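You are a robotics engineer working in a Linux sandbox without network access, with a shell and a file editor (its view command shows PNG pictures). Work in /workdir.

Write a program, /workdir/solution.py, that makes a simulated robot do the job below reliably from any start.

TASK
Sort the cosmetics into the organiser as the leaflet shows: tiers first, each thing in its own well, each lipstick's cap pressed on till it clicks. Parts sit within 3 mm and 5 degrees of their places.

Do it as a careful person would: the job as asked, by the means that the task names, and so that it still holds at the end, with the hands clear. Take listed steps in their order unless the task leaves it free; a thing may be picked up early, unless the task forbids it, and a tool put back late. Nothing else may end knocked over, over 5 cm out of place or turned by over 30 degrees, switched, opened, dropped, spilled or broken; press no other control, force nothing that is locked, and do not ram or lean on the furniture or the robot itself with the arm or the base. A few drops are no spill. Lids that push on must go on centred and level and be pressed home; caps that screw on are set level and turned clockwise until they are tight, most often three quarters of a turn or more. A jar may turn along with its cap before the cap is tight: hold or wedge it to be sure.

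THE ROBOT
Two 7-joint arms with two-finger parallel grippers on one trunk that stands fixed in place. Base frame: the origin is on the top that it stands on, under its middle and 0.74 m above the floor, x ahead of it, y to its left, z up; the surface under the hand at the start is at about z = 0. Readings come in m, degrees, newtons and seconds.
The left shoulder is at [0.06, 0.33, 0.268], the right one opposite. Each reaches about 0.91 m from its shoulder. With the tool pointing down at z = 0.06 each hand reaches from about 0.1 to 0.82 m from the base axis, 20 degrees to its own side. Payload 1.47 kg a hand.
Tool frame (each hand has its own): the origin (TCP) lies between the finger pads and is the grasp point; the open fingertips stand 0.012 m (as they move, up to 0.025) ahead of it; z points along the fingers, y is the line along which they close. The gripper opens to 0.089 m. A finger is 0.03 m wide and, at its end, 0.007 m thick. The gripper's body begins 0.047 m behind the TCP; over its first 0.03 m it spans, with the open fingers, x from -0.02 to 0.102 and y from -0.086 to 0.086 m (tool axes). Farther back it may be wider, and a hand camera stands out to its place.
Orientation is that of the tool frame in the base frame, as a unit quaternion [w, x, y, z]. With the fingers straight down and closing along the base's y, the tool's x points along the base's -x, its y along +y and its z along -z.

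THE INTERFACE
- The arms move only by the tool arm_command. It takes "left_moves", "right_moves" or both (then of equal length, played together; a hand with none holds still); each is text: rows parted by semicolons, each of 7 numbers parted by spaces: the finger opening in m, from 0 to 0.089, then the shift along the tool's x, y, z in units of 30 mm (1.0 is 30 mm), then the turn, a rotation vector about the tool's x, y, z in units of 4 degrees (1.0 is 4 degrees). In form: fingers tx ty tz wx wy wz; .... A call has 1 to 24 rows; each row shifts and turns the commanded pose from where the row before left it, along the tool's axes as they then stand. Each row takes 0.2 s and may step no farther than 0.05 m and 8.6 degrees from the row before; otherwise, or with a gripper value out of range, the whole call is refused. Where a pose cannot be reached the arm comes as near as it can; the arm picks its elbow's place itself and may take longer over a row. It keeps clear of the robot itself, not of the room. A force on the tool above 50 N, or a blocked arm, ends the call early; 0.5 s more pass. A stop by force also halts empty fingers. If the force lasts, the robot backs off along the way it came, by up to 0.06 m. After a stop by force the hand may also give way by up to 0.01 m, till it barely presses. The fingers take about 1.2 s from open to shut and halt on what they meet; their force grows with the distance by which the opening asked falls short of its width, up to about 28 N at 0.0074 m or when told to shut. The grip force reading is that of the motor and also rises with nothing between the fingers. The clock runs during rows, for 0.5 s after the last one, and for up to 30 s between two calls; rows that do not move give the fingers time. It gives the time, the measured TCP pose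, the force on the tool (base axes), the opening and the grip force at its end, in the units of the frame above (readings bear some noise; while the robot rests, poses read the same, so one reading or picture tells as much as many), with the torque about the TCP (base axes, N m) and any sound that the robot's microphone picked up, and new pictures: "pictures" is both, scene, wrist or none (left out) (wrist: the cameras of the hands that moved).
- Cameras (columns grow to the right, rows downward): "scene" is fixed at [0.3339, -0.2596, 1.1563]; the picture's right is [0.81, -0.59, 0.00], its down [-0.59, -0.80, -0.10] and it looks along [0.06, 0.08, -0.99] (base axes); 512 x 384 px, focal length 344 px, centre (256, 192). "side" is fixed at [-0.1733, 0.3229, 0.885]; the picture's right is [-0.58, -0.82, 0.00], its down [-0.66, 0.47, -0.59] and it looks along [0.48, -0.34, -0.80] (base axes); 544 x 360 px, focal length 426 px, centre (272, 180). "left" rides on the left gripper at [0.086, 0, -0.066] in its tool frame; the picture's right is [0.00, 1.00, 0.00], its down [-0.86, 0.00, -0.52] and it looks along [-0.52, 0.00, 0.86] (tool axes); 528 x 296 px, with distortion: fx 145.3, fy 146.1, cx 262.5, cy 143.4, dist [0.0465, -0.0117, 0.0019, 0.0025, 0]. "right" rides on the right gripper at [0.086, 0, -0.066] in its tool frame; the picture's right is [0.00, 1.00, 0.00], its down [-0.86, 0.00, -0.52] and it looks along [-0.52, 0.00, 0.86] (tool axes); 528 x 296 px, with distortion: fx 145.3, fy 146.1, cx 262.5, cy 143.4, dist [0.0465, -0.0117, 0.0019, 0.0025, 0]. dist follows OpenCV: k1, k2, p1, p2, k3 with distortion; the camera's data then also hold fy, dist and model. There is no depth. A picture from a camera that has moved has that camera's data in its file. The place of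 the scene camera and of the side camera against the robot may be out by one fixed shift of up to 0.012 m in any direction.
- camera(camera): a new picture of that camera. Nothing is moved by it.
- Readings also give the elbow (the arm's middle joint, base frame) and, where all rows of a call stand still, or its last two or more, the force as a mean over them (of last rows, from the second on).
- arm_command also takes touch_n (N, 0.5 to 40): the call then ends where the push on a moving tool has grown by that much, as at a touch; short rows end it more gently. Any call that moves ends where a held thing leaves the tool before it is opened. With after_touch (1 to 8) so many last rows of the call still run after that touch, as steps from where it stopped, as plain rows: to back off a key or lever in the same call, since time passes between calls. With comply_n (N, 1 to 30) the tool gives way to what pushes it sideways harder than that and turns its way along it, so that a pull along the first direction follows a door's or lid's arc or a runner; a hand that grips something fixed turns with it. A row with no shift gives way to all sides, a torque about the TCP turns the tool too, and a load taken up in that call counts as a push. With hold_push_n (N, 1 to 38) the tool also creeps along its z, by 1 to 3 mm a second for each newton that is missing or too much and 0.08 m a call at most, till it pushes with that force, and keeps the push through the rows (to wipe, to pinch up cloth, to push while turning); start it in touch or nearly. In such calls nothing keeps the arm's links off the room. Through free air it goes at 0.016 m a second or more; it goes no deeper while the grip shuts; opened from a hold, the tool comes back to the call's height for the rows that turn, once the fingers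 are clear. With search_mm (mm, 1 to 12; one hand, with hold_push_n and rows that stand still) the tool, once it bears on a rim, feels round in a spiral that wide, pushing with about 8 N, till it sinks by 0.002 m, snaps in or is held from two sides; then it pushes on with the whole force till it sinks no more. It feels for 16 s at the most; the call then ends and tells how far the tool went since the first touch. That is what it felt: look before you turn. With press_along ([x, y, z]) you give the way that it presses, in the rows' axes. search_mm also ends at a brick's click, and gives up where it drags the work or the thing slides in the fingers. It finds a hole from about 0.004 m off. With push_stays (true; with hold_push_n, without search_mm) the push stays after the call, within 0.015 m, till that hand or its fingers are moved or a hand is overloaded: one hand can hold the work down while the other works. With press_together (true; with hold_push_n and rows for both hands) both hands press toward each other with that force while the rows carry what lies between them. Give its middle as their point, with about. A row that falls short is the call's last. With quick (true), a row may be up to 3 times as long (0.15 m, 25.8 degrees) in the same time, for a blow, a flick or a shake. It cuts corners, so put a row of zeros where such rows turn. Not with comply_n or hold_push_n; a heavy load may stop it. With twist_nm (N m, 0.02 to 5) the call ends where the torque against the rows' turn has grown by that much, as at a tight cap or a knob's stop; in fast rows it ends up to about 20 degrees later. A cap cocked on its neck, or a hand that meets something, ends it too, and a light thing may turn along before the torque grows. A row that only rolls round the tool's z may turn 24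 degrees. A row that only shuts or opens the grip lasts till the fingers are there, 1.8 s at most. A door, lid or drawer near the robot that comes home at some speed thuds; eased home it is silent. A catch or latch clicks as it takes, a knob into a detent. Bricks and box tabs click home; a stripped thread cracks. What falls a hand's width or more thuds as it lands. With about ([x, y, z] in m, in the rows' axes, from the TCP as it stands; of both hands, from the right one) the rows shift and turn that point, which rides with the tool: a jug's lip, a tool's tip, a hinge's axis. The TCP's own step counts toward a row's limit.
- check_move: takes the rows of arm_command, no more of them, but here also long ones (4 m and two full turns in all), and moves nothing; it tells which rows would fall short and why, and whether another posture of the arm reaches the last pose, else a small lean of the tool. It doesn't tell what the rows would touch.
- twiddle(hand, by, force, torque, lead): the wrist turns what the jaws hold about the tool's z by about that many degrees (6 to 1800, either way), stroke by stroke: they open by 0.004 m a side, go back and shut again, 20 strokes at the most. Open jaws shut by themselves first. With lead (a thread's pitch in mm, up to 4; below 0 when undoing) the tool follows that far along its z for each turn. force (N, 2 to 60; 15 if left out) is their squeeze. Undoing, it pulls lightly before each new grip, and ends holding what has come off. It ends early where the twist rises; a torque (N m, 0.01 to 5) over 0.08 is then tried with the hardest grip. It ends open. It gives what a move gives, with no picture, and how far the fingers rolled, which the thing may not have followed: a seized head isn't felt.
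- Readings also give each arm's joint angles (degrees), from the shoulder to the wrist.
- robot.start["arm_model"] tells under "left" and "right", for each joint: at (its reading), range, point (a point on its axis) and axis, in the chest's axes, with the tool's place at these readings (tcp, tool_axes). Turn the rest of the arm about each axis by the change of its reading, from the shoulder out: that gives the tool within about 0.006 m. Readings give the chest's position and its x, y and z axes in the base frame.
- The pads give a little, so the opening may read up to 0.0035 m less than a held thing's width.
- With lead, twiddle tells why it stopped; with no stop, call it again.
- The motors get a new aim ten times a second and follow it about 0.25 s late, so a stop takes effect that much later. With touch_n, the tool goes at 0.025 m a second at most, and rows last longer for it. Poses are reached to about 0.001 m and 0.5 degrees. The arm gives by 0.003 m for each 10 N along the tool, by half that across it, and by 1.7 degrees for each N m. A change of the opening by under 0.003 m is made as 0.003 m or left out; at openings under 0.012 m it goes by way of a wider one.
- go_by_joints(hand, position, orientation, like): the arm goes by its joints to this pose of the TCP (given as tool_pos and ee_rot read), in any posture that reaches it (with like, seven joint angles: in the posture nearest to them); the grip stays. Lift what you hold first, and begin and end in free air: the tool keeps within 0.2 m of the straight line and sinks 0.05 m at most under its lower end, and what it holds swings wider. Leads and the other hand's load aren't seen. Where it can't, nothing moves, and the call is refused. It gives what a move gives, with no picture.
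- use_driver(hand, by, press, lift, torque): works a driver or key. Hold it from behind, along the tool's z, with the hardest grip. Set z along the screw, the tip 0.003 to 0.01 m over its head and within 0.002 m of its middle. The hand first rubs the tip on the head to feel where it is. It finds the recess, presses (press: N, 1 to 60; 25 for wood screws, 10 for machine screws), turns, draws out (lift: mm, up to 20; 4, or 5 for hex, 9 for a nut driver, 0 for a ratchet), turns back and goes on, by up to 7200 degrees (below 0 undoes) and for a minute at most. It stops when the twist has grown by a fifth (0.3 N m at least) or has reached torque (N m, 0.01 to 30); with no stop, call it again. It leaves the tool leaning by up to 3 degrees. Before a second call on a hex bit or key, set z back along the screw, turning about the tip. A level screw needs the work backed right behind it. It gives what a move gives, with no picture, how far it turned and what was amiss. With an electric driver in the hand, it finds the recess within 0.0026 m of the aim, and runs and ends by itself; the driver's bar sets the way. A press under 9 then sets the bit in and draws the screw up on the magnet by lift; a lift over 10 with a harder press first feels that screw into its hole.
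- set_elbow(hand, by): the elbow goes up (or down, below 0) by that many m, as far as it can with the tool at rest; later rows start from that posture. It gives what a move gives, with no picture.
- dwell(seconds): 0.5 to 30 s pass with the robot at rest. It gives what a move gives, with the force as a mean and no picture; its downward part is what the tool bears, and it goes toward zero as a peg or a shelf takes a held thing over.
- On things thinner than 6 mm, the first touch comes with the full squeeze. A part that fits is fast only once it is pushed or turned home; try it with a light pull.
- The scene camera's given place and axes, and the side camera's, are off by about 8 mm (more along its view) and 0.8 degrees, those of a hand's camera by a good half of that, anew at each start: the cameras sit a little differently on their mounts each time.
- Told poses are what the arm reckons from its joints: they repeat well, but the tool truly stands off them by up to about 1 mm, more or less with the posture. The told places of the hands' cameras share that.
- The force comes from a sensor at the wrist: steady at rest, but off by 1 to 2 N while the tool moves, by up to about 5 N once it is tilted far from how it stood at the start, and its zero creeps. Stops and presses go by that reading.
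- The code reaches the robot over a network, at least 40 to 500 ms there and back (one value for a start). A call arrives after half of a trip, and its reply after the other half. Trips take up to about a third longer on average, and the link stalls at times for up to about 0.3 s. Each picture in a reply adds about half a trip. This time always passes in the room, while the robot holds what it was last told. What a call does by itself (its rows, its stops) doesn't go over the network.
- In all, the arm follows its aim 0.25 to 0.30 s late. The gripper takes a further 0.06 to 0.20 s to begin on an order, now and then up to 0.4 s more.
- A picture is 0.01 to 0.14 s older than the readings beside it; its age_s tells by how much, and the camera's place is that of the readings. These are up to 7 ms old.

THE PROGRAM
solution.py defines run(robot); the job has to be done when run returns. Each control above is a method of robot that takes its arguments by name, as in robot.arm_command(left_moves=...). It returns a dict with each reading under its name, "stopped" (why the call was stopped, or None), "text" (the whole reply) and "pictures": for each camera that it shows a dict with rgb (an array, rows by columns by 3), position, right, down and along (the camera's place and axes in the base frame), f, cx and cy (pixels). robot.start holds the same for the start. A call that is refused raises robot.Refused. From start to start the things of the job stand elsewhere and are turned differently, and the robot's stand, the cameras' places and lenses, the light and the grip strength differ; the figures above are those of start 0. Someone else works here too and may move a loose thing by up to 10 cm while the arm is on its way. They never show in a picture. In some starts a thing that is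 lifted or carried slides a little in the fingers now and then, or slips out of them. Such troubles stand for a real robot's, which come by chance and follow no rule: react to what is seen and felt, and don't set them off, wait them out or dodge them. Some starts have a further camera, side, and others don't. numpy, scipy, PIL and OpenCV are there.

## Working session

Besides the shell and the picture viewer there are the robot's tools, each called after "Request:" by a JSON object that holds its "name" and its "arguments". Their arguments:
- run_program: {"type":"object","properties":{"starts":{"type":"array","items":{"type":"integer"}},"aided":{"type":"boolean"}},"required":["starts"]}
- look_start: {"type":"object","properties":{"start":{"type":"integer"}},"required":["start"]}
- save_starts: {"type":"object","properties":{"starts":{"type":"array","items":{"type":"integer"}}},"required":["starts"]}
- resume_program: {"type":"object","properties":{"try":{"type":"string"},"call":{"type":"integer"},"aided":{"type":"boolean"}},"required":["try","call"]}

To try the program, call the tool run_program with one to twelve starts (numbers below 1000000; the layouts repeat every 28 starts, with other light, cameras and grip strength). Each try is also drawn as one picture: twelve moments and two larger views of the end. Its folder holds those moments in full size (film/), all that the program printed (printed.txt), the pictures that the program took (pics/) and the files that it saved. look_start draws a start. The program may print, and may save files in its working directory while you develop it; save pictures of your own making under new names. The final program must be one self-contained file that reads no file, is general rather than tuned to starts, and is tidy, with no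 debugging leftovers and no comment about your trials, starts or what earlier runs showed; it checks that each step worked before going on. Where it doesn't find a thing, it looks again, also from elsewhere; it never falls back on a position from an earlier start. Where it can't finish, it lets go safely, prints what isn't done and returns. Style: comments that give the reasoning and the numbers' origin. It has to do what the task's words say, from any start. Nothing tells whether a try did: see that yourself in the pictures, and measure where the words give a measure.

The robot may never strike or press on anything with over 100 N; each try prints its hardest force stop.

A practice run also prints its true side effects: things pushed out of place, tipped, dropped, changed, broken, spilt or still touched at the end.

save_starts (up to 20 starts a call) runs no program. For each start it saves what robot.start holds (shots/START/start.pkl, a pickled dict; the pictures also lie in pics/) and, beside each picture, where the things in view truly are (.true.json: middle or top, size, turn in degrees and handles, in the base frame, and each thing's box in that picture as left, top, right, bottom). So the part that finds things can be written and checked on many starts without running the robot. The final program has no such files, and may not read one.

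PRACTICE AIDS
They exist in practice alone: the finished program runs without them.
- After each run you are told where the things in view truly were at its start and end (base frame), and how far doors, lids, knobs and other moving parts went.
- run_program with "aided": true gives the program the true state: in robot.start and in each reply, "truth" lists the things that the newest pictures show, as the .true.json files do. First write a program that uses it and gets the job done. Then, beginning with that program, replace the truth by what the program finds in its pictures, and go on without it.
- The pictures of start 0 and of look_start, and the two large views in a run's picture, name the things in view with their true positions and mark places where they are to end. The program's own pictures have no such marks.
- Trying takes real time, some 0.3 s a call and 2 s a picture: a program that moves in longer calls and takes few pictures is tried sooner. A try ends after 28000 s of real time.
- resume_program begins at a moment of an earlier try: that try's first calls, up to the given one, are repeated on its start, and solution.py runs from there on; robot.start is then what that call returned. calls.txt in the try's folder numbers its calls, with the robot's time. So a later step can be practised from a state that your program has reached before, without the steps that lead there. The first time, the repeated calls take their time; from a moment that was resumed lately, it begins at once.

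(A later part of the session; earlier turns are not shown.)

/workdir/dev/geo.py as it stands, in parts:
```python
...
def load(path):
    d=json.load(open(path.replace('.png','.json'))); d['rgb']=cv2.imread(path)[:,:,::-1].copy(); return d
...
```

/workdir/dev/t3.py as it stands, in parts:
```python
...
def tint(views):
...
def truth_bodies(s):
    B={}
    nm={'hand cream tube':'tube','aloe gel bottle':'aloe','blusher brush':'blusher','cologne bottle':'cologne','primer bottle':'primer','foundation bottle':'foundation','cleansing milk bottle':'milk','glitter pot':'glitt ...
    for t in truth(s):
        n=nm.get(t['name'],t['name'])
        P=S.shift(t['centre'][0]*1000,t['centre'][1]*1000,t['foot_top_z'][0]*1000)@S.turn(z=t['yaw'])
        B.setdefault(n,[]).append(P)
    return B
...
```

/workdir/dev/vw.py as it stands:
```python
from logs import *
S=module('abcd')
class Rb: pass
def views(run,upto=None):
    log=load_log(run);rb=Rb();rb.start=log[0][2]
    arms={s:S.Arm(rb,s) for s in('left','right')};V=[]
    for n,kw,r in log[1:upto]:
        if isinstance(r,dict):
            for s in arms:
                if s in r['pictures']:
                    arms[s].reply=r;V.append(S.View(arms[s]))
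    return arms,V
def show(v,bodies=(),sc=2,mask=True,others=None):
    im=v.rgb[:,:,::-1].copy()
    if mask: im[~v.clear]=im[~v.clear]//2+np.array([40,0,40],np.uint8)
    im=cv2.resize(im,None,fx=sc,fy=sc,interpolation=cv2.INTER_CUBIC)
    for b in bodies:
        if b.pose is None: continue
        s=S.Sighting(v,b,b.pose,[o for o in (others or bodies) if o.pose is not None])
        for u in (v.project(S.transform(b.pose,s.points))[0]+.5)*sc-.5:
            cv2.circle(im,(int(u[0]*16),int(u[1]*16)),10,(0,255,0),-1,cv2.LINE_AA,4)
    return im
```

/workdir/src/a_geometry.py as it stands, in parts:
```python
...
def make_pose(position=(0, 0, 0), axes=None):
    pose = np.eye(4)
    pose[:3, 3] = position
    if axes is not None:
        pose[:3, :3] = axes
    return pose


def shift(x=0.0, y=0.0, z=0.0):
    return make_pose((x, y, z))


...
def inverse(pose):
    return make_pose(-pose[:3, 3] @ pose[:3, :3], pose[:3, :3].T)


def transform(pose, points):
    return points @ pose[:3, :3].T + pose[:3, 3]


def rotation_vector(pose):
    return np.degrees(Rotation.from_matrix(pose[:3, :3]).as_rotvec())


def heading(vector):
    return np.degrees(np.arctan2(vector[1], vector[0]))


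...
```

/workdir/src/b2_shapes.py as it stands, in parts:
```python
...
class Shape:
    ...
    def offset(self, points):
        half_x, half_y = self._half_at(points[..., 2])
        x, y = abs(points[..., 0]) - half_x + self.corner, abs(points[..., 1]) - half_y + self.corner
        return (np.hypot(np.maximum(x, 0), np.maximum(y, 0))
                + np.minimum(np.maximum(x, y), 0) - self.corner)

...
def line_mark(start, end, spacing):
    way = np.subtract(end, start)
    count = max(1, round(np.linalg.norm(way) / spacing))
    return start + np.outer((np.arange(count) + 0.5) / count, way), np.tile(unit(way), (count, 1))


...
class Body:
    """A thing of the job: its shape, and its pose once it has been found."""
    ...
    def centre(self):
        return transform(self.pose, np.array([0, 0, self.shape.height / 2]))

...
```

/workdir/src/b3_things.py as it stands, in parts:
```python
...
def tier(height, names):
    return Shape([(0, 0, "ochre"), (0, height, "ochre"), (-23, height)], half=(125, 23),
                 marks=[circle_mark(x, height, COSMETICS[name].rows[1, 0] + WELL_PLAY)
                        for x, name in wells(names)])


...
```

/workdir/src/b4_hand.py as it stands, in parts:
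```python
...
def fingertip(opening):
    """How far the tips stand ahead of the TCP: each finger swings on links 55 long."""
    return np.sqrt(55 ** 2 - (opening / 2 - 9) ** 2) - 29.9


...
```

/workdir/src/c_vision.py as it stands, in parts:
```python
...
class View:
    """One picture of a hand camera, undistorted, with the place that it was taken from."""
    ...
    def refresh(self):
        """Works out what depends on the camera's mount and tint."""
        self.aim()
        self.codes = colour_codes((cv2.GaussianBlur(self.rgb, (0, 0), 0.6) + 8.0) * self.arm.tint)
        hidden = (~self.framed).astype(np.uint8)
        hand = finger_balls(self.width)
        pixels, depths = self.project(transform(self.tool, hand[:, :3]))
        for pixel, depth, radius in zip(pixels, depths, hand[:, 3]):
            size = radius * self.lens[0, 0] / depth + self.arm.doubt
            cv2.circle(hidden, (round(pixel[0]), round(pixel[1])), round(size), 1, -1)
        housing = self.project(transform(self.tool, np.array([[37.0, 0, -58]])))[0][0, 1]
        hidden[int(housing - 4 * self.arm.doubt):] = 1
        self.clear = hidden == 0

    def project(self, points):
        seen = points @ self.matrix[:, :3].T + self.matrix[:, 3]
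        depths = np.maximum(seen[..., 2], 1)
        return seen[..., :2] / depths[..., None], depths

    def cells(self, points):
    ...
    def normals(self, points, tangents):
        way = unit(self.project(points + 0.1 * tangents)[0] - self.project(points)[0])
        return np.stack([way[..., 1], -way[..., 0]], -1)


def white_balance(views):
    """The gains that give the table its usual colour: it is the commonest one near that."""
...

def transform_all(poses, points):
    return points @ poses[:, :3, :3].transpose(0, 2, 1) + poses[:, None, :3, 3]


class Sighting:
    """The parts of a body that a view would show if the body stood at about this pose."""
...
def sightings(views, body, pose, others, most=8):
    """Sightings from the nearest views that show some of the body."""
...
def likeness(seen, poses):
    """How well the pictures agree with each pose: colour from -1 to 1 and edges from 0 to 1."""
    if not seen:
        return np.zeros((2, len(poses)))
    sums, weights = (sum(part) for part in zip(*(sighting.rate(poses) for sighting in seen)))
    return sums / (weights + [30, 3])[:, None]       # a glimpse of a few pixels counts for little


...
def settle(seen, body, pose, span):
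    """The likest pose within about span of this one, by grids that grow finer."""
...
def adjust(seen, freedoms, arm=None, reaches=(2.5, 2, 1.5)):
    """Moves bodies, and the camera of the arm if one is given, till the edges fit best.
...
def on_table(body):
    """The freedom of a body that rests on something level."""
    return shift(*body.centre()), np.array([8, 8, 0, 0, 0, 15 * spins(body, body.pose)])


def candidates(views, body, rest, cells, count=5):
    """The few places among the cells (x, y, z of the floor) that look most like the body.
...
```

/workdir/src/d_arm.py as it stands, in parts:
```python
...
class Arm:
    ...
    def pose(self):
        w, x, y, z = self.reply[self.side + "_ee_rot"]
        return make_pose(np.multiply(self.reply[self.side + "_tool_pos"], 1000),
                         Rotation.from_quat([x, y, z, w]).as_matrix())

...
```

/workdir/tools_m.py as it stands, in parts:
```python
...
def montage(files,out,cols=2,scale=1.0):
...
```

View /workdir/tmp/a.png

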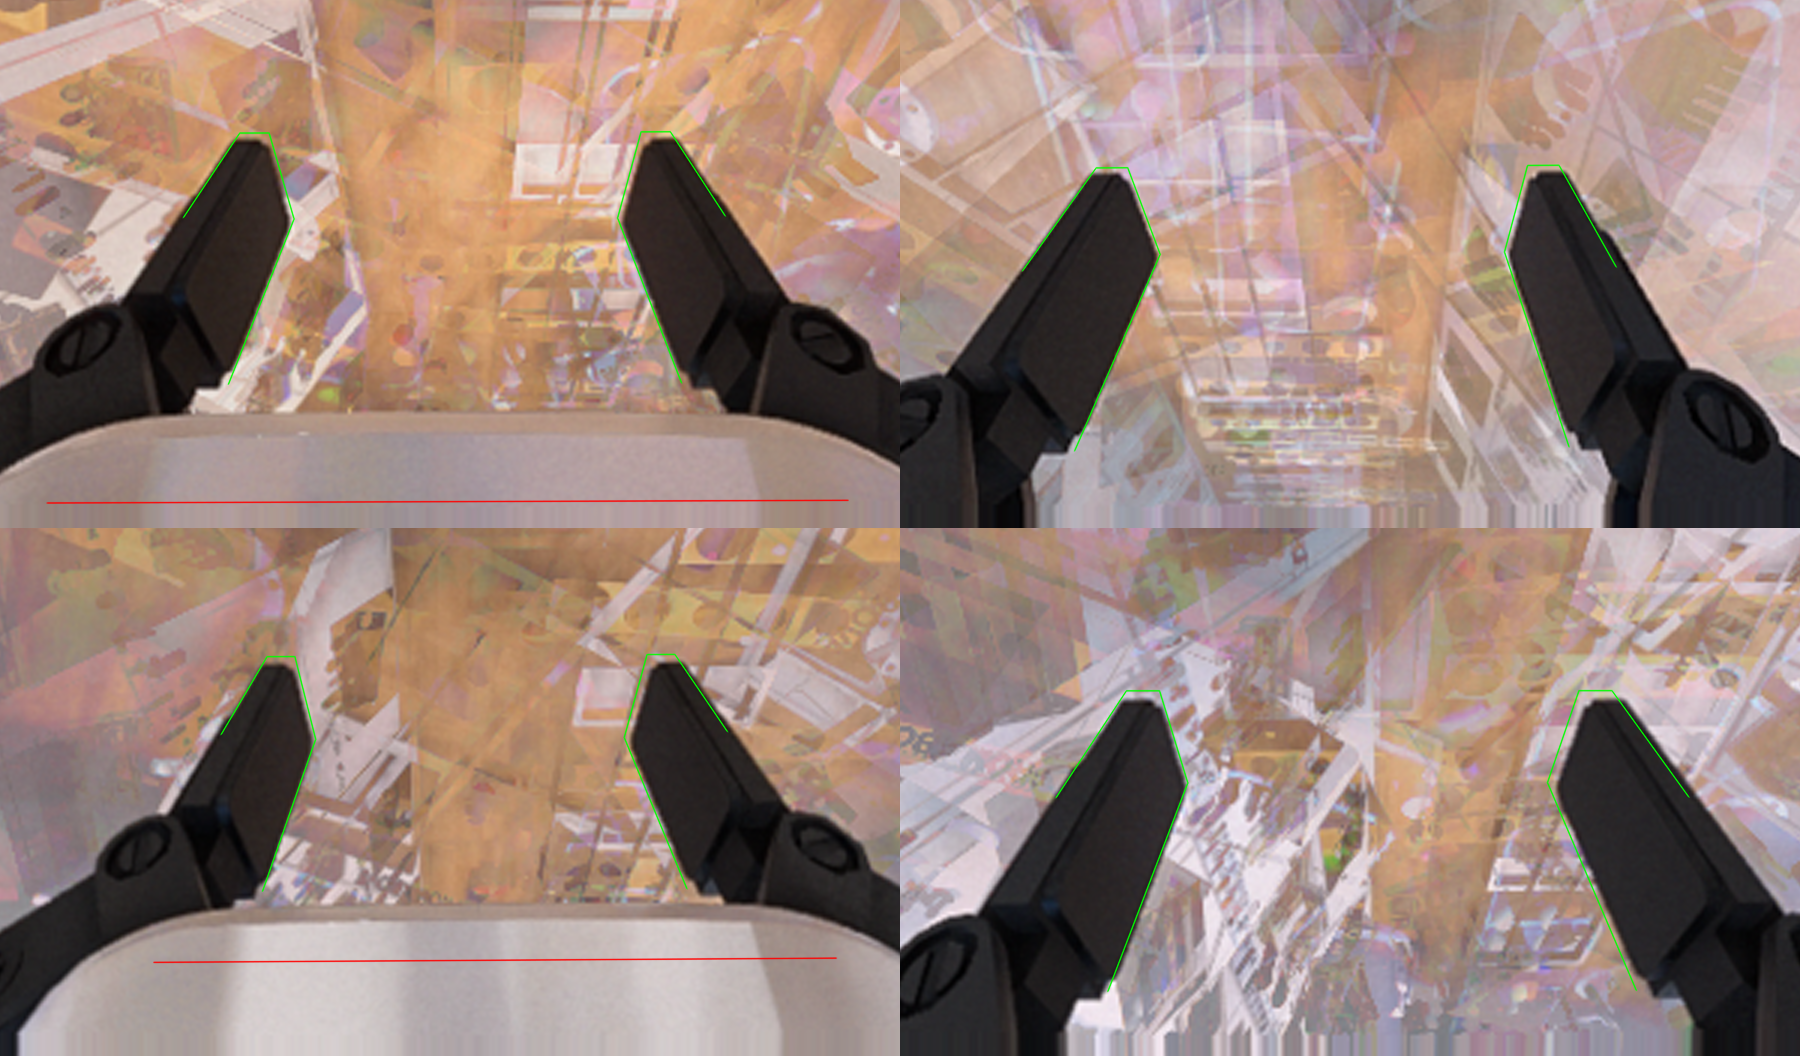

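```bash
cd /workdir && python3 - <<'E'
p='src/c_vision.py';s=open(p).read()
s=s.replace('''def transform_all(''','''def rough_mount(views):
    """The camera's place to 2 mm, from where the open fingers stand in its pictures.

    The black fingers are all that is dark in every picture. Points just inside their outline
    are compared with points just outside it, for each shift of the camera.
    """
    light = np.percentile([view.logs.mean(2) for view in views], 80, axis=0)
    light = np.minimum(light, np.median(light) - 0.3).astype(np.float32)
    view = views[0]
    y, z = view.width / 2, fingertip(view.width)
    corners = [(-14.5, y, z - 36), (-14.5, y, z - 2), (13.5, y + 0.5, z - 1.5),
               (13.5, y + 6, z - 1.5), (15, y + 7.5, z - 20)]
    points, tangents = (np.vstack(part) for part in zip(*(
        line_mark(start, end, 2.0) for start, end in zip(corners, corners[1:]))))
    points, tangents = np.r_[points, points * [1, -1, 1]], np.r_[tangents, tangents * [-1, 1, -1]]
    points = transform(view.tool, points)
    across = view.normals(points, tangents @ view.tool[:3, :3].T)
    grid = np.stack(np.meshgrid(*[np.arange(-6, 7)] * 3), -1).reshape(-1, 1, 3)
    best = np.zeros(3)
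    for step in (3.0, 1.0, 0.25):
        shifts = best + step * grid
        pixels = view.project(points - shifts @ view.camera[:3, :3].T)[0]
        outside, inside = (cv2.remap(light, (pixels + side * (1 + step) * across).astype(np.float32),
                                     None, cv2.INTER_LINEAR) for side in (1, -1))
        best = shifts[(outside - inside).sum(1).argmax(), 0]
    return view.arm.mount @ shift(*best)


def transform_all(''')
open(p,'w').write(s)
E
cd dev && cat > t5.py <<'E'
from t3 import *
import time
C=pickle.load(open('cal1.pkl','rb'))
for run in SURVEYS:
    arms,V=views(run)
    for side,a in arms.items():
        W=[v for v in V if v.arm is a];t=time.time()
        m=S.rough_mount(W);m3=S.rough_mount(W[:3]);c=C[run]['mount'][side]
        print(run,side,(S.inverse(S.CAMERA)@m)[:3,3],(S.inverse(m3)@m)[:3,3],(S.inverse(c)@m)[:3,3],S.rotation_vector(S.inverse(S.CAMERA)@c),round(time.time()-t,2))
E
python3 t5.py
```

```text
012_start0 left [-3.25  4.5   8.  ] [ 0.    0.25 -0.25] [-0.28  2.03  1.1 ] [-0.45 -0.03  0.1 ] 0.11
012_start0 right [0.75 6.75 1.25] [0. 0. 0.] [-0.17  0.63  1.41] [-0.1   0.02  0.17] 0.11
013_start1 left [-3.25  5.5   3.75] [ 0.    0.25 -0.5 ] [-2.33 -1.6  10.41] [0.2  0.68 0.05] 0.1
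013_start1 right [-0.75 -3.25  2.  ] [ 0.    0.25 -0.25] [-0.45 -0.06  1.62] [0.19 0.01 0.03] 0.11
013_start2 left [-3.5   6.25  3.75] [ 0.    0.25 -0.25] [-3.06  5.99  1.87] [-0.51 -0.12  0.08] 0.1
013_start2 right [2.5  1.5  1.25] [-0.25  0.    0.25] [0.11 2.16 1.01] [-0.22 -0.16 -0.15] 0.11
013_start4 left [2.25 4.75 3.25] [-0.25  0.   -0.5 ] [-1.13  3.57  3.23] [-0.34 -0.08 -0.36] 0.11
013_start4 right [-1.5  -4.    0.25] [ 0.    0.   -0.25] [-0.67  1.23  1.33] [-0.48 -0.1   0.33] 0.13
013_start5 left [6.25 0.25 7.75] [ 0.  -0.  -0.5] [-0.39  0.88  0.64] [-0.25  0.21  0.29] 0.1
013_start5 right [-2.25  3.    9.5 ] [ 0.   -0.   -0.25] [0.7  0.26 1.44] [-0.19  0.47 -0.05] 0.11
013_start6 left [6.75 2.75 4.  ] [ 0.    0.25 -0.25] [-0.65  0.91  1.68] [-0.18  0.01  0.16] 0.09
013_start6 right [3.5  0.5  2.75] [0.   0.25 0.25] [0.19 0.74 1.72] [-0.19  0.18 -0.03] 0.11
013_start8 left [1.5  5.   7.75] [0. 0. 0.] [-3.1   4.15  6.2 ] [-0.13 -0.01  0.13] 0.11
013_start8 right [ 2.    1.   -6.25] [-0.25  0.25 -0.25] [-0.02 -0.21  2.21] [0.16 0.25 0.05] 0.11
013_start11 left [-1.    5.75 -1.75] [ 0.    0.   -0.25] [-0.67  0.72  1.45] [ 0.12 -0.36 -0.16] 0.1
013_start11 right [-3.    1.75 13.25] [0. 0. 0.] [-0.53 -0.46  1.8 ] [ 0.42  0.15 -0.01] 0.11
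013_start14 left [3.   5.5  4.75] [ 0.    0.25 -0.25] [-1.37 -0.03  1.93] [ 0.72 -0.36 -0.14] 0.1
013_start14 right [-3.5   6.75 -3.5 ] [ 0.    0.25 -0.25] [-0.46  0.1   2.36] [-0.02  0.04  0.32] 0.11
013_start21 left [ 4.25 -1.75 -2.5 ] [0.   0.25 0.  ] [1.63 1.91 1.56] [-0.47  0.81 -0.28] 0.1
013_start21 right [ 5.25  1.5  -4.  ] [-0.    0.25 -0.25] [0.26 2.   0.86] [-0.66  0.13 -0.41] 0.1
013_start23 left [ 2.75 -1.    9.  ] [0. 0. 0.] [-1.33  1.93  2.18] [0.29 0.02 0.03] 0.11
013_start23 right [-5.25 -3.25  3.5 ] [ 0.   -0.25 -0.  ] [0.06 0.48 1.28] [-0.25  0.04 -0.25] 0.12
```

```bash
cd /workdir && sed -i 's|    y, z = view.width / 2, fingertip(view.width)\n    corners|XX|' src/c_vision.py && python3 - <<'E'
p='src/c_vision.py';s=open(p).read()
s=s.replace("""    y, z = view.width / 2, fingertip(view.width)
    corners = [(-14.5, y, z - 36), (-14.5, y, z - 2), (13.5, y + 0.5, z - 1.5),
               (13.5, y + 6, z - 1.5), (15, y + 7.5, z - 20)]""","""    y, z = view.width / 2 + 0.6, fingertip(view.width)
    corners = [(-14, y, z - 36), (-14, y, z - 2), (14, y + 0.5, z - 1.2),
               (14, y + 6, z - 1.2), (15.5, y + 7.5, z - 20)]""")
s=s.replace("np.array([[37.0, 0, -58]])","np.array([[37.0, 0, -52]])")
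s=s.replace("hidden[int(housing - 4 * self.arm.doubt):] = 1","hidden[int(housing - 2 * self.arm.doubt):] = 1")
open(p,'w').write(s)
E
cd dev && cat > t4.py <<'E'
from t3 import *
import pickle,sys
OUT={};old=pickle.load(open('cal1.pkl','rb'))
for run in SURVEYS:
    t0=time.time()
    arms,V=views(run);s=int(run.split('start')[1]);T=truth_bodies(s)
    for a in arms.values():
        W=[v for v in V if v.arm is a];a.mount=S.rough_mount(W);a.doubt=3
        for v in W: v.refresh()
        a.tint=S.white_balance(W)
    for v in V: v.refresh()
    B=[]
    for n,(h,d,y,names) in S.TIERS.items():
        b=S.Body(n,S.tier(h,names));b.pose=T[n][0];B.append(b)
    for n,sh,rest in (('leaflet',S.LEAFLET,S.LEAFLET_REST),('base',S.BASE,np.eye(4))):
        b=S.Body(n,sh);st=sh.half.min()/3.5
        cells=np.stack(np.meshgrid(np.arange(80,860,st),np.arange(-850,650,st),[0]),-1).reshape(-1,3)
        best=None
        for p in S.candidates(V,b,rest,cells,3):
            p=S.settle(S.sightings(V,b,p,B),b,p,st);l=S.likeness(S.sightings(V,b,p,B),p[None])[:,0]
            if best is None or l.sum()>best: best=l.sum();b.pose=p;L=l
        B.append(b);print(run,n,b.pose[:3,3].round(),round(S.heading(b.pose[:3,0]),1),L,end=' | ')
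    print()
    C=[]
    for n in S.COSMETICS:
        if n in T: b=S.Body(n,S.COSMETICS[n]);b.pose=T[n][0];C.append(b)
    for k,p in enumerate(T['lipstick']):
        b=S.Body('lipstick%d'%k,S.COSMETICS['red lipstick']);b.pose=p;C.append(b)
    for a in (arms['right'],arms['left']):
        W=[v for v in V if v.arm is a];m0=a.mount
        for rep in range(2):
            seen=[sg for b in B+C if b.name!='leaflet' for sg in S.sightings(W,b,b.pose,B+C)]
            sup=S.adjust(seen,{b:(lambda f:(f[0],f[1]*.1))(S.on_table(b)) for b in B+C},a)
            for v in W: v.refresh()
        m=S.inverse(m0)@a.mount;print('  ',round(sup),m[:3,3],S.rotation_vector(m),end='')
    print('   err',[ '%s %.1f'%(b.name[:5],e) for b in B+C if b.name in T for e in [np.linalg.norm((b.pose-T[b.name][0])[:2,3])] if e>1.3],round(time.time()-t0))
    OUT[run]=dict(mount={k:a.mount for k,a in arms.items()},tint={k:a.tint for k,a in arms.items()},pose={b.name:b.pose for b in B+C})
pickle.dump(OUT,open('cal2.pkl','wb'))
E
python3 t4.py
```

```text
012_start0 leaflet [ 731. -234.   80.] -88.6 [0.72 0.51] | 012_start0 base [ 328. -161.    0.] 90.3 [0.74 0.8 ] | 
   5404 [0.2  0.18 0.14] [-0.08  0.02  0.17]   4067 [ 0.33 -0.97  0.43] [-0.45 -0.06  0.12]   err ['tube 1.3'] 7
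013_start1 leaflet [ 342. -195.   80.] 125.9 [0.42 0.12] | 013_start1 base [327. -60.   0.] 90.1 [0.48 0.86] | 
   3580 [ 0.38  1.88 -0.04] [0.34 0.01 0.03]   3370 [-0.52  0.21  0.58] [-0.13  0.36 -0.27]   err [] 8
013_start2 leaflet [ 955. -773.   80.] -94.8 [0.24 0.08] | 013_start2 base [ 327. -255.    0.] 85.0 [-0.5   0.53] | 
   5099 [ 0.12 -0.87  0.4 ] [-0.19 -0.23 -0.2 ]   3743 [ 1.27 -1.01  0.71] [-0.35 -0.24  0.13]   err ['low t 1.9', 'high  2.3', 'glitt 1.3', 'wax 1.7'] 7
013_start4 leaflet [466. -66.  80.] 167.4 [0.56 0.2 ] | 013_start4 base [ 327. -258.    0.] 85.0 [0.83 0.54] | 
   3416 [ 1.11 -0.15  0.04] [-0.52 -0.14  0.29]   2594 [ 0.6  -0.22 -0.52] [-0.28 -0.12 -0.08]   err ['tube 1.9', 'blush 1.6', 'wax 1.5'] 7
013_start5 leaflet [ 853. -118.   80.] -53.8 [0.75 0.2 ] | 013_start5 base [327. -13.   0.] 95.0 [0.53 0.54] | 
   4673 [-0.6   0.8   0.08] [-0.12  0.45 -0.06]   5778 [0.15 0.13 0.93] [-0.24  0.2   0.3 ]   err [] 7
013_start6 leaflet [ 746. -216.   80.] -83.1 [0.3 0.3] | 013_start6 base [ 328. -165.    0.] 85.0 [0.75 0.54] | 
   5040 [0.06 0.43 0.02] [-0.15  0.14 -0.04]   4326 [ 0.74 -0.42  0.08] [-0.24 -0.    0.14]   err ['low t 1.9', 'high  1.7', 'wax 1.4'] 8
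013_start8 leaflet [ 880. -429.   80.] -101.7 [0.36 0.13] | 013_start8 base [ 229. -159.    0.] 90.1 [0.83 0.79] | 
   4347 [-0.19  1.03 -0.55] [0.2  0.22 0.1 ]   5590 [ 0.77 -0.28  0.58] [-0.06 -0.06  0.09]   err ['low t 1.8', 'middl 2.0', 'high  2.1'] 7
013_start11 leaflet [906. -74.  80.] -49.7 [0.85 0.13] | 013_start11 base [ 229. -110.    0.] 89.7 [0.54 0.79] | 
   5488 [ 0.61  1.56 -0.28] [ 0.44  0.14 -0.01]   4609 [1.24 0.13 0.58] [ 0.16 -0.46 -0.17]   err ['low t 2.5', 'middl 2.0', 'high  1.4'] 7
013_start14 leaflet [808. -12.  80.] -57.3 [0.24 0.23] | 013_start14 base [279.  39.   0.] 90.3 [0.6  0.76] | 
   3758 [ 0.6   0.75 -0.59] [0.01 0.01 0.32]   5348 [ 1.52  1.08 -0.3 ] [ 0.74 -0.39 -0.14]   err ['middl 1.4', 'high  2.0', 'tube 1.5'] 6
013_start21 leaflet [ 371. -281.   80.] -66.3 [0.03 0.15] | 013_start21 base [ 278. -210.    0.] 90.3 [0.51 0.74] | 
   3772 [-0.6  -0.75  0.99] [-0.61  0.14 -0.41]   4629 [-1.6  -1.24  0.65] [-0.5   0.77 -0.27]   err [] 7
013_start23 leaflet [650. 506.  80.] -167.2 [-0.    0.24] | 013_start23 base [839. 446.   0.] 133.2 [0.16 0.11] | 
   5271 [-0.22  0.14  0.09] [-0.25  0.05 -0.23]   3286 [ 1.33 -0.23 -0.3 ] [ 0.47 -0.    0.01]   err ['low t 3.5', 'high  2.0', 'aloe 1.6', 'wax 2.4'] 7
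```

```bash
cd /workdir/dev && cat > gt.py <<'E'
from t3 import *
import pickle
def world(run,cal='cal2.pkl'):
    C=pickle.load(open(cal,'rb'))[run];arms,V=views(run)
    for k,a in arms.items(): a.mount=C['mount'][k];a.tint=C['tint'][k];a.doubt=2
    for v in V: v.refresh()
    B={}
    for n,p in C['pose'].items():
        sh=S.COSMETICS.get(n) or {'leaflet':S.LEAFLET,'base':S.BASE,'blue tray':S.BLUE_TRAY,'dark tray':S.DARK_TRAY}.get(n) or (S.tier(S.TIERS[n][0],S.TIERS[n][3]) if n in S.TIERS else S.cap(n.split()[0]) if n.endswith('cap') else S.COSMETICS['red lipstick'])
        B[n]=S.Body(n,sh);B[n].pose=p
    return arms,V,B
E
cat > t6.py <<'E'
from gt import *
ims=[]
for run in ('013_start2','013_start5','013_start11','013_start23','013_start14','013_start4'):
    arms,V,B=world(run)
    v=V[5 if run[-1]!='3' else 5];ims.append(show(v,[b for b in B.values()],sc=1.0 and 1,mask=False))
    ims[-1]=np.clip(v.rgb[:,:,::-1]*v.arm.tint[::-1],0,255).astype(np.uint8)
    ims.append(np.clip(V[6].rgb[:,:,::-1]*v.arm.tint[::-1],0,255).astype(np.uint8))
montage(ims,'../tmp/a.png',3,1.0)
E
python3 t6.py
```

```text
(no output)
```

View /workdir/tmp/a.png

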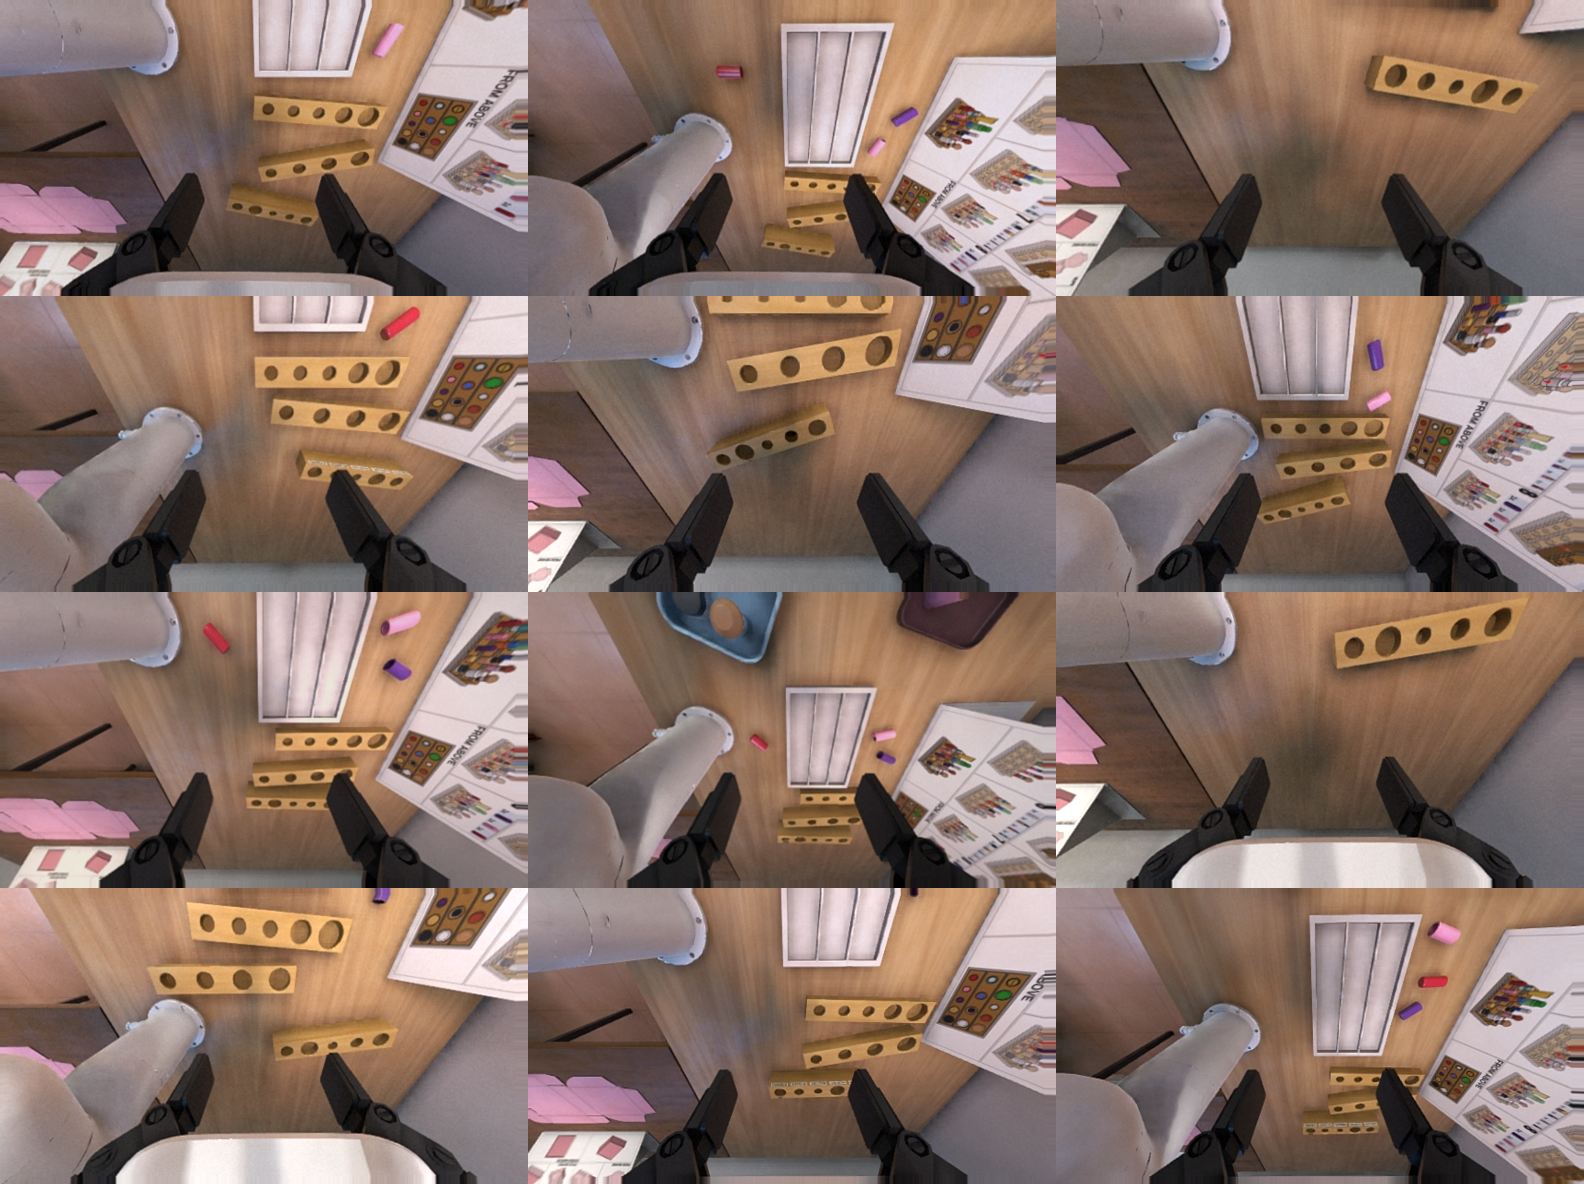

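```bash
cd /workdir/dev && cat > t7.py <<'E'
from gt import *
import collections
D=collections.defaultdict(list)
cal=sys.argv[1]
for run in SURVEYS:
    arms,V,B=world(run,cal)
    if cal=='cal2.pkl':
        if run not in('012_start0',): del B['leaflet']
        if run[4:] not in('start0','start1','start8','start11','start14','start21'): del B['base']
    for n,b in B.items():
        rec=[]
        for sg in S.sightings(V,b,b.pose,list(B.values())):
            v=sg.view;P=S.transform(b.pose,sg.skin)
            if not len(P): continue
            c=v.cells(P);col=np.log((v.rgb[c]+8.)*v.arm.tint)
            q=np.c_[b.shape.offset(sg.skin),sg.skin[:,2]];R=b.shape.rows
            d=[]
            for a0,a1 in zip(R,R[1:]):
                t=np.clip((q-a0)@(a1-a0)/((a1-a0)@(a1-a0)),0,1);d.append(np.linalg.norm(q-a0-t[:,None]*(a1-a0),axis=1))
            seg=np.argmin(d,0)
            rec.append(np.c_[seg,col,sg.pixel_counts])
        if not rec: continue
        rec=np.vstack(rec)
        if n.startswith('lipstick'):
            m=np.exp(np.median(rec[rec[:,0]==1,1:4],0));n=('purple' if m[2]>m[0] else 'pink' if m[2]>1.15*m[1] and m[1]>.5*m[0] else 'red')+' lipstick'
        for k in np.unique(rec[:,0]): D[n,int(k),b.shape.paints[int(k)]].append(rec[rec[:,0]==k,1:])
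def rob(X):
    w=X[:,3];L=X[:,:3];ch=L-L.mean(1,keepdims=True);c=np.median(ch,0)
    for wd in(.2,.12,.1):
        ww=w*np.exp(-((ch-c)**2).sum(1)/2/wd**2);c=ww@ch/ww.sum()
    m=ww@L/ww.sum();return m,np.sqrt(ww@(L.mean(1)-m.mean())**2/ww.sum()),np.sort(np.linalg.norm(ch-c,axis=1))[len(ch)*2//3],w.sum()
last=None
for k in sorted(D):
    m,sb,sc,w=rob(np.vstack(D[k]))
    if w<600: continue
    if k[0]!=last: print('\n'+k[0],end=': ');last=k[0]
    print(k[1],k[2],(np.exp(m)-8).round().astype(int),'%.2f %.2f |'%(sb,sc),end=' ')
pickle.dump(dict(D),open('cols.pkl','wb'))
E
python3 t7.py cal2.pkl
```

```text
aloe: 1 aloe [63 88 62] 0.24 0.16 | 2 green [ 71 130  71] 0.22 0.13 | 3 green [36 96 36] 0.16 0.22 | 4 green [ 48 147  55] 0.16 0.26 | 
base: 0 stone [82 63 56] 0.21 0.08 | 1 stone [154 150 155] 0.27 0.07 | 2 stone [149 147 152] 0.29 0.12 | 3 stone [120 121 127] 0.15 0.10 | 
blusher: 1 rose [99 65 88] 0.26 0.07 | 2 copper [126  93  89] 0.21 0.15 | 3 rust [114  86  79] 0.25 0.15 | 4 rust [84 41 36] 0.20 0.16 | 5 rust [130  61  53] 0.19 0.09 | 6 rust [146  67  59] 0.20 0.11 | 7 rust [169  82  72] 0.19 0.07 | 
cologne: 1 teal [ 70  99 119] 0.24 0.20 | 2 teal [ 44  99 110] 0.21 0.19 | 3 silver [ 93 113 136] 0.16 0.21 | 4 silver [112 119 134] 0.24 0.09 | 
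foundation: 1 beige [107  85  79] 0.15 0.15 | 2 beige [116  92  83] 0.03 0.10 | 3 black [116  92  83] 0.03 0.16 | 4 black [117  93  83] 0.03 0.28 | 
glitter: 1 rose [178 135 102] 0.00 0.55 | 2 gold [179 136 104] 0.03 0.34 | 3 gold [179 137 105] 0.04 0.18 | 
high tier: 0 ochre [174 129  95] 0.21 0.22 | 1 ochre [159 119  89] 0.29 0.15 | 
leaflet: 0 any [95 88 95] 0.48 0.10 | 1 paper [188 181 190] 0.14 0.03 | 
low tier: 0 ochre [154 127 110] 0.27 0.36 | 1 ochre [171 133 105] 0.16 0.19 | 
mascara: 1 navy [33 33 75] 0.24 0.27 | 2 silver [111  89  84] 0.01 0.16 | 3 silver [111  89  84] 0.01 0.24 | 
middle tier: 0 ochre [184 136 101] 0.09 0.23 | 1 ochre [176 135 105] 0.10 0.19 | 
milk: 1 white [106  98 109] 0.26 0.06 | 2 white [174 165 175] 0.23 0.04 | 3 white [150 140 151] 0.20 0.05 | 4 white [219 210 216] 0.21 0.05 | 
primer: 1 orange [224 180 172] 0.03 0.25 | 2 orange [224 181 172] 0.02 0.55 | 3 blue [220 176 164] 0.10 0.89 | 4 blue [ 57 103 193] 0.22 0.13 | 
purple lipstick: 1 red [159 121  92] 0.15 0.69 | 2 red [168 128 100] 0.17 0.47 | 3 gold [160 121  92] 0.14 0.23 | 4 gold [150 115  89] 0.12 0.30 | 5 red bullet [149 114  88] 0.12 0.41 | 6 red bullet [151 116  90] 0.13 0.47 | 7 red bullet [150 116  91] 0.15 0.39 | 
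red lipstick: 1 red [124  97  81] 0.01 0.43 | 2 red [124  97  79] 0.03 0.26 | 3 gold [124  97  79] 0.04 0.12 | 4 gold [124  97  80] 0.04 0.21 | 5 red bullet [154 120  99] 0.01 0.33 | 6 red bullet [154 120  99] 0.01 0.33 | 7 red bullet [154 120  99] 0.01 0.31 | 
tube: 1 red [66 15 14] 0.21 0.33 | 2 yellow [137 116 111] 0.20 0.66 | 3 yellow [126 104  99] 0.19 0.37 | 
wax: 1 grey [ 73  88 108] 0.23 0.08 | 2 black [31 40 52] 0.32 0.08 | 3 black [46 50 59] 0.22 0.08 | 
```

```bash
cd /workdir && python3 - <<'E'
p='src/c_vision.py';s=open(p).read()
s=s.replace("""        depths = np.maximum(seen[..., 2], 1)
        return seen[..., :2] / depths[..., None], depths
""","""        depths = np.maximum(seen[..., 2], 10)
        return np.where(seen[..., 2:] > 10, seen[..., :2] / depths[..., None], -99), depths
""")
open(p,'w').write(s)
E
cd dev && python3 t4.py | cut -c1-200 | grep leaflet && python3 t7.py cal2.pkl
```

```text
012_start0 leaflet [ 779. -284.   80.] -108.1 [0.7  0.16] | 012_start0 base [ 328. -161.    0.] 90.3 [0.71 0.8 ] | 
013_start1 leaflet [ 491. -199.   80.] 174.7 [0.75 0.09] | 013_start1 base [327. -60.   0.] 90.3 [0.54 0.85] | 
013_start2 leaflet [ 955. -773.   80.] -94.8 [0.27 0.08] | 013_start2 base [ 325. -262.    0.] 85.0 [-0.46  0.52] | 
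013_start4 leaflet [ 414. -318.   80.] -57.9 [0.02 0.1 ] | 013_start4 base [ 332. -263.    0.] 85.0 [0.75 0.44] | 
013_start5 leaflet [ 730. -163.   80.] -87.4 [0.63 0.31] | 013_start5 base [ 702. -130.    0.] 0.7 [0.65 0.26] | 
013_start6 leaflet [ 746. -216.   80.] -83.1 [0.33 0.29] | 013_start6 base [ 328. -160.    0.] 90.0 [0.72 0.8 ] | 
013_start8 leaflet [ 847. -577.   80.] -95.8 [0.44 0.14] | 013_start8 base [ 229. -160.    0.] 90.4 [0.81 0.78] | 
013_start11 leaflet [ 969. -137.   80.] -68.3 [0.83 0.12] | 013_start11 base [ 229. -109.    0.] 90.0 [0.55 0.79] | 
013_start14 leaflet [ 767. -102.   80.] -53.6 [0.1  0.18] | 013_start14 base [279.  39.   0.] 90.0 [0.61 0.76] | 
013_start21 leaflet [ 188. -224.   80.] 35.9 [0.18 0.09] | 013_start21 base [ 278. -207.    0.] 89.7 [0.52 0.72] | 
013_start23 leaflet [ 662. -543.   80.] -17.8 [0.   0.18] | 013_start23 base [ 302. -342.    0.] 68.4 [-0.63  0.28] | 

aloe: 1 aloe [62 87 62] 0.24 0.16 | 2 green [ 71 130  71] 0.22 0.14 | 3 green [37 95 36] 0.17 0.24 | 4 green [ 48 146  55] 0.16 0.35 | 
base: 0 stone [82 63 56] 0.21 0.08 | 1 stone [169 163 167] 0.26 0.06 | 2 stone [162 157 161] 0.29 0.11 | 3 stone [156 150 155] 0.27 0.07 | 
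blusher: 1 rose [99 65 88] 0.26 0.07 | 2 copper [126  93  89] 0.21 0.15 | 3 rust [115  87  79] 0.25 0.15 | 4 rust [183 142 114] 0.11 0.31 | 5 rust [185 144 115] 0.05 0.36 | 6 rust [179 139 112] 0.09 0.37 | 7 rust [172 133 108] 0.10 0.35 | 
cologne: 1 teal [ 76 103 123] 0.23 0.21 | 2 teal [ 44  99 110] 0.21 0.19 | 3 silver [155 120  97] 0.07 0.63 | 4 silver [154 120  98] 0.11 0.46 | 
foundation: 1 beige [154 117  93] 0.17 0.09 | 2 beige [142 113  98] 0.23 0.08 | 3 black [145 115  98] 0.23 0.16 | 4 black [147 120 107] 0.25 0.26 | 
glitter: 1 rose [170 130 102] 0.10 0.52 | 2 gold [168 129 101] 0.10 0.32 | 3 gold [156 119  91] 0.13 0.18 | 
high tier: 0 ochre [146 108  80] 0.25 0.23 | 1 ochre [137 103  78] 0.30 0.21 | 
leaflet: 0 any [80 73 81] 0.49 0.08 | 1 paper [185 178 187] 0.15 0.03 | 
low tier: 0 ochre [147 120 102] 0.21 0.34 | 1 ochre [171 130  97] 0.17 0.15 | 
mascara: 1 navy [33 32 75] 0.24 0.27 | 2 silver [153 118  95] 0.13 0.23 | 3 silver [145 115  98] 0.21 0.30 | 
middle tier: 0 ochre [154 116  88] 0.18 0.25 | 1 ochre [151 116  91] 0.24 0.20 | 
milk: 1 white [170 136 115] 0.17 0.30 | 2 white [183 143 116] 0.06 0.32 | 3 white [170 133 108] 0.08 0.32 | 4 white [169 132 108] 0.10 0.31 | 
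primer: 1 orange [177 136 106] 0.11 0.32 | 2 orange [158 121  93] 0.14 0.43 | 3 blue [ 46  68 129] 0.17 0.49 | 4 blue [ 57 103 192] 0.22 0.15 | 
purple lipstick: 1 red [158 122  97] 0.15 0.64 | 2 red [156 120  93] 0.12 0.46 | 3 gold [154 119  92] 0.12 0.21 | 4 gold [151 117  91] 0.13 0.29 | 5 red bullet [152 118  92] 0.13 0.40 | 6 red bullet [150 116  91] 0.14 0.46 | 7 red bullet [150 116  91] 0.14 0.39 | 
red lipstick: 1 red [124  97  81] 0.01 0.44 | 2 red [124  97  79] 0.03 0.26 | 3 gold [153 135 132] 0.06 0.26 | 4 gold [154 136 133] 0.05 0.24 | 5 red bullet [154 136 133] 0.05 0.30 | 6 red bullet [153 135 133] 0.06 0.29 | 7 red bullet [152 134 131] 0.08 0.22 | 
tube: 1 red [67 15 14] 0.21 0.33 | 2 yellow [151 118  97] 0.17 0.51 | 3 yellow [153 120  99] 0.18 0.25 | 
wax: 1 grey [ 73  88 108] 0.23 0.08 | 2 black [32 41 53] 0.32 0.09 | 3 black [153 119  96] 0.06 0.50 | 
```

```bash
cd /workdir && python3 - <<'E'
p='src/c_vision.py';s=open(p).read()
s=s.replace("""        hidden = (~self.framed).astype(np.uint8)
""","""        hidden = np.pad(~self.framed[3:-3, 3:-3], 3, constant_values=True).astype(np.uint8)
""")
open(p,'w').write(s)
E
cd dev && python3 t4.py | cut -c1-200 | grep leaflet && python3 t7.py cal2.pkl
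```

```text
012_start0 leaflet [ 404. -197.   80.] -89.7 [0.17 0.43] | 012_start0 base [ 846. -234.    0.] 93.0 [0.57 0.2 ] | 
013_start1 leaflet [ 902. -161.   80.] -86.0 [0.54 0.17] | 013_start1 base [ 850. -235.    0.] 127.9 [0.64 0.17] | 
013_start2 leaflet [ 942. -199.   80.] -108.0 [0.55 0.2 ] | 013_start2 base [ 791. -351.    0.] 88.1 [0.6  0.21] | 
013_start4 leaflet [942. 218.  80.] -90.4 [0.55 0.39] | 013_start4 base [ 328. -262.    0.] 85.0 [0.55 0.56] | 
013_start5 leaflet [396. 111.  80.] -96.5 [0.28 0.15] | 013_start5 base [ 696. -138.    0.] 1.7 [0.47 0.3 ] | 
013_start6 leaflet [ 823. -186.   80.] -77.4 [0.5  0.23] | 013_start6 base [ 328. -160.    0.] 89.7 [0.55 0.82] | 
013_start8 leaflet [937.  52.  80.] -90.1 [0.61 0.14] | 013_start8 base [ 229. -160.    0.] 90.0 [0.57 0.82] | 
013_start11 leaflet [ 558. -127.   80.] 51.5 [0.24 0.3 ] | 013_start11 base [ 229. -109.    0.] 89.7 [0.56 0.8 ] | 
013_start14 leaflet [847. -41.  80.] -59.6 [0.48 0.21] | 013_start14 base [821. -74.   0.] 156.6 [0.69 0.24] | 
013_start21 leaflet [ 645. -335.   80.] -90.5 [0.39 0.79] | 013_start21 base [839.  96.   0.] 89.6 [0.6  0.11] | 
013_start23 leaflet [942.  91.  80.] -89.5 [0.55 0.37] | 013_start23 base [ 326. -364.    0.] 85.0 [0.58 0.59] | 

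aloe: 1 aloe [62 88 62] 0.24 0.15 | 2 green [ 70 130  71] 0.22 0.11 | 3 green [36 95 36] 0.16 0.18 | 4 green [ 48 146  55] 0.16 0.18 | 
base: 0 stone [168 153 154] 0.37 0.07 | 1 stone [192 177 181] 0.22 0.04 | 2 stone [120 107 108] 0.40 0.05 | 3 stone [177 161 166] 0.23 0.04 | 
blusher: 1 rose [99 65 88] 0.26 0.06 | 2 copper [121  91  90] 0.22 0.14 | 3 rust [110  84  79] 0.24 0.14 | 4 rust [83 39 34] 0.15 0.16 | 5 rust [130  60  53] 0.18 0.09 | 6 rust [146  67  59] 0.20 0.11 | 7 rust [170  82  72] 0.18 0.06 | 
cologne: 1 teal [ 69  98 119] 0.24 0.20 | 2 teal [ 44  98 110] 0.21 0.19 | 3 silver [ 92 112 136] 0.16 0.20 | 4 silver [110 117 134] 0.24 0.08 | 
foundation: 1 beige [88 64 53] 0.23 0.08 | 2 beige [138 106  89] 0.22 0.06 | 3 black [39 30 29] 0.40 0.16 | 4 black [36 34 39] 0.17 0.10 | 
glitter: 1 rose [72 65 83] 0.21 0.14 | 2 gold [90 95 74] 0.19 0.17 | 3 gold [117 102  66] 0.25 0.15 | 
high tier: 0 ochre [110  79  45] 0.28 0.09 | 1 ochre [140 106  70] 0.36 0.09 | 
leaflet: 0 any [149 113  88] 0.19 0.05 | 1 paper [151 138 141] 0.36 0.32 | 
low tier: 0 ochre [105  74  43] 0.25 0.12 | 1 ochre [169 129  84] 0.30 0.08 | 
mascara: 1 navy [32 33 77] 0.24 0.26 | 2 silver [104  88  84] 0.25 0.15 | 3 silver [105 102 108] 0.17 0.09 | 
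middle tier: 0 ochre [107  76  43] 0.25 0.08 | 1 ochre [158 120  80] 0.34 0.09 | 
milk: 1 white [106  97 109] 0.26 0.06 | 2 white [174 165 176] 0.23 0.04 | 3 white [149 139 150] 0.19 0.05 | 4 white [217 209 215] 0.21 0.04 | 
pink lipstick: 1 red [72 47 65] 0.14 0.27 | 
primer: 1 orange [88 63 65] 0.29 0.26 | 2 orange [133  65  44] 0.24 0.30 | 3 blue [ 42  69 137] 0.17 0.37 | 4 blue [ 57 102 192] 0.22 0.10 | 
purple lipstick: 1 red [62 65 94] 0.27 0.19 | 2 red [85 69 85] 0.30 0.23 | 3 gold [92 80 60] 0.16 0.20 | 4 gold [89 68 64] 0.23 0.24 | 5 red bullet [89 47 67] 0.31 0.23 | 6 red bullet [113  55  82] 0.32 0.28 | 
tube: 1 red [66 15 14] 0.21 0.33 | 2 yellow [144 112  47] 0.21 0.19 | 3 yellow [164 131  78] 0.24 0.12 | 
wax: 1 grey [ 74  88 108] 0.23 0.08 | 2 black [31 41 53] 0.32 0.08 | 3 black [46 50 59] 0.22 0.07 | 
```

```bash
cd /workdir/dev && cat > close.py <<'E'
from gt import *
import glob,json
def close_views():
    C=pickle.load(open('cal2.pkl','rb'))['012_start0'];arms,_=views('012_start0',2)
    for k,a in arms.items(): a.mount=C['mount'][k];a.tint=C['tint'][k];a.doubt=2
    TH={}
    for h,t,r in pickle.load(open('../runs/008_start0/log.pkl','rb')):
        arms[h].reply=r;TH.setdefault(t,[]).append(S.View(arms[h]))
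    f6=sorted(glob.glob('../runs/006_start0/pics/*_right.png'));P6=[]
    from scipy.spatial.transform import Rotation
    for f in f6:
        d=json.load(open(f[:-3]+'json'));d['rgb']=cv2.imread(f)[:,:,::-1].copy()
        T=S.make_pose(np.array(d['position'])*1000,np.transpose([d[k] for k in('right','down','along')]))@S.inverse(S.CAMERA)
        x,y,z,w=Rotation.from_matrix(T[:3,:3]).as_quat()
        arms['right'].reply={'pictures':{'right':d},'right_tool_pos':T[:3,3]/1000,'right_ee_rot':[w,x,y,z],'right_gripper_width':.0888}
        P6.append(S.View(arms['right']))
    TH['aloe']=P6[-12:-6];TH['blusher']=P6[-6:];TH['org']=P6[-16:-12];TH['tier']=P6[1:-16]
    return arms,TH
def crop(v,b,others=(),size=150,dots=True,r=None):
    c=v.project(b.centre()[None]);u=c[0][0];r=r or max(12,1.15*b.shape.reach*v.lens[0,0]/c[1][0]);sc=size/2/r
    M=np.array([[sc,0,size/2-u[0]*sc],[0,sc,size/2-u[1]*sc]])
    im=cv2.warpAffine(np.clip((v.rgb+8.)*v.arm.tint*1.25-8,0,255).astype(np.uint8)[:,:,::-1],M,(size,size),flags=cv2.INTER_CUBIC)
    if dots:
        s=S.Sighting(v,b,b.pose,others)
        for q in v.project(S.transform(b.pose,s.points))[0]@M[:,:2].T+M[:,2]: cv2.circle(im,(int(q[0]*16),int(q[1]*16)),12,(0,255,0),-1,cv2.LINE_AA,4)
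    return im
if __name__=='__main__':
    arms,TH=close_views();print({k:len(v) for k,v in TH.items()})
    _,V,B=world('012_start0');print({k:b.pose[:3,3].round() for k,b in B.items()})
E
python3 close.py
```

```text
{'tube': 6, 'mascara': 6, 'milk': 6, 'foundation': 6, 'kabuki': 6, 'primer': 6, 'cologne': 6, 'red': 6, 'purple': 6, 'wax': 6, 'glitter': 6, 'aloe': 6, 'blusher': 6, 'org': 4, 'tier': 12}
{'low tier': array([ 333., -354.,    0.]), 'middle tier': array([ 352., -450.,    0.]), 'high tier': array([ 425., -587.,    0.]), 'leaflet': array([ 404., -197.,   80.]), 'base': array([ 846., -234.,    0.]), 'tube': array([569., 179.,   4.]), 'aloe': array([571., 115.,   4.]), 'mascara': array([504., 175.,   4.]), 'blusher': array([511.,  47.,   4.]), 'cologne': array([287., 130.,   3.]), 'primer': array([270., 191.,   3.]), 'foundation': array([500., 239.,   4.]), 'milk': array([507., 111.,   4.]), 'glitter': array([209., 176.,   3.]), 'wax': array([240.,  51.,   3.]), 'lipstick0': array([255., 254.,   3.]), 'lipstick1': array([192., 237.,   3.]), 'lipstick2': array([225., 114.,   3.])}
```

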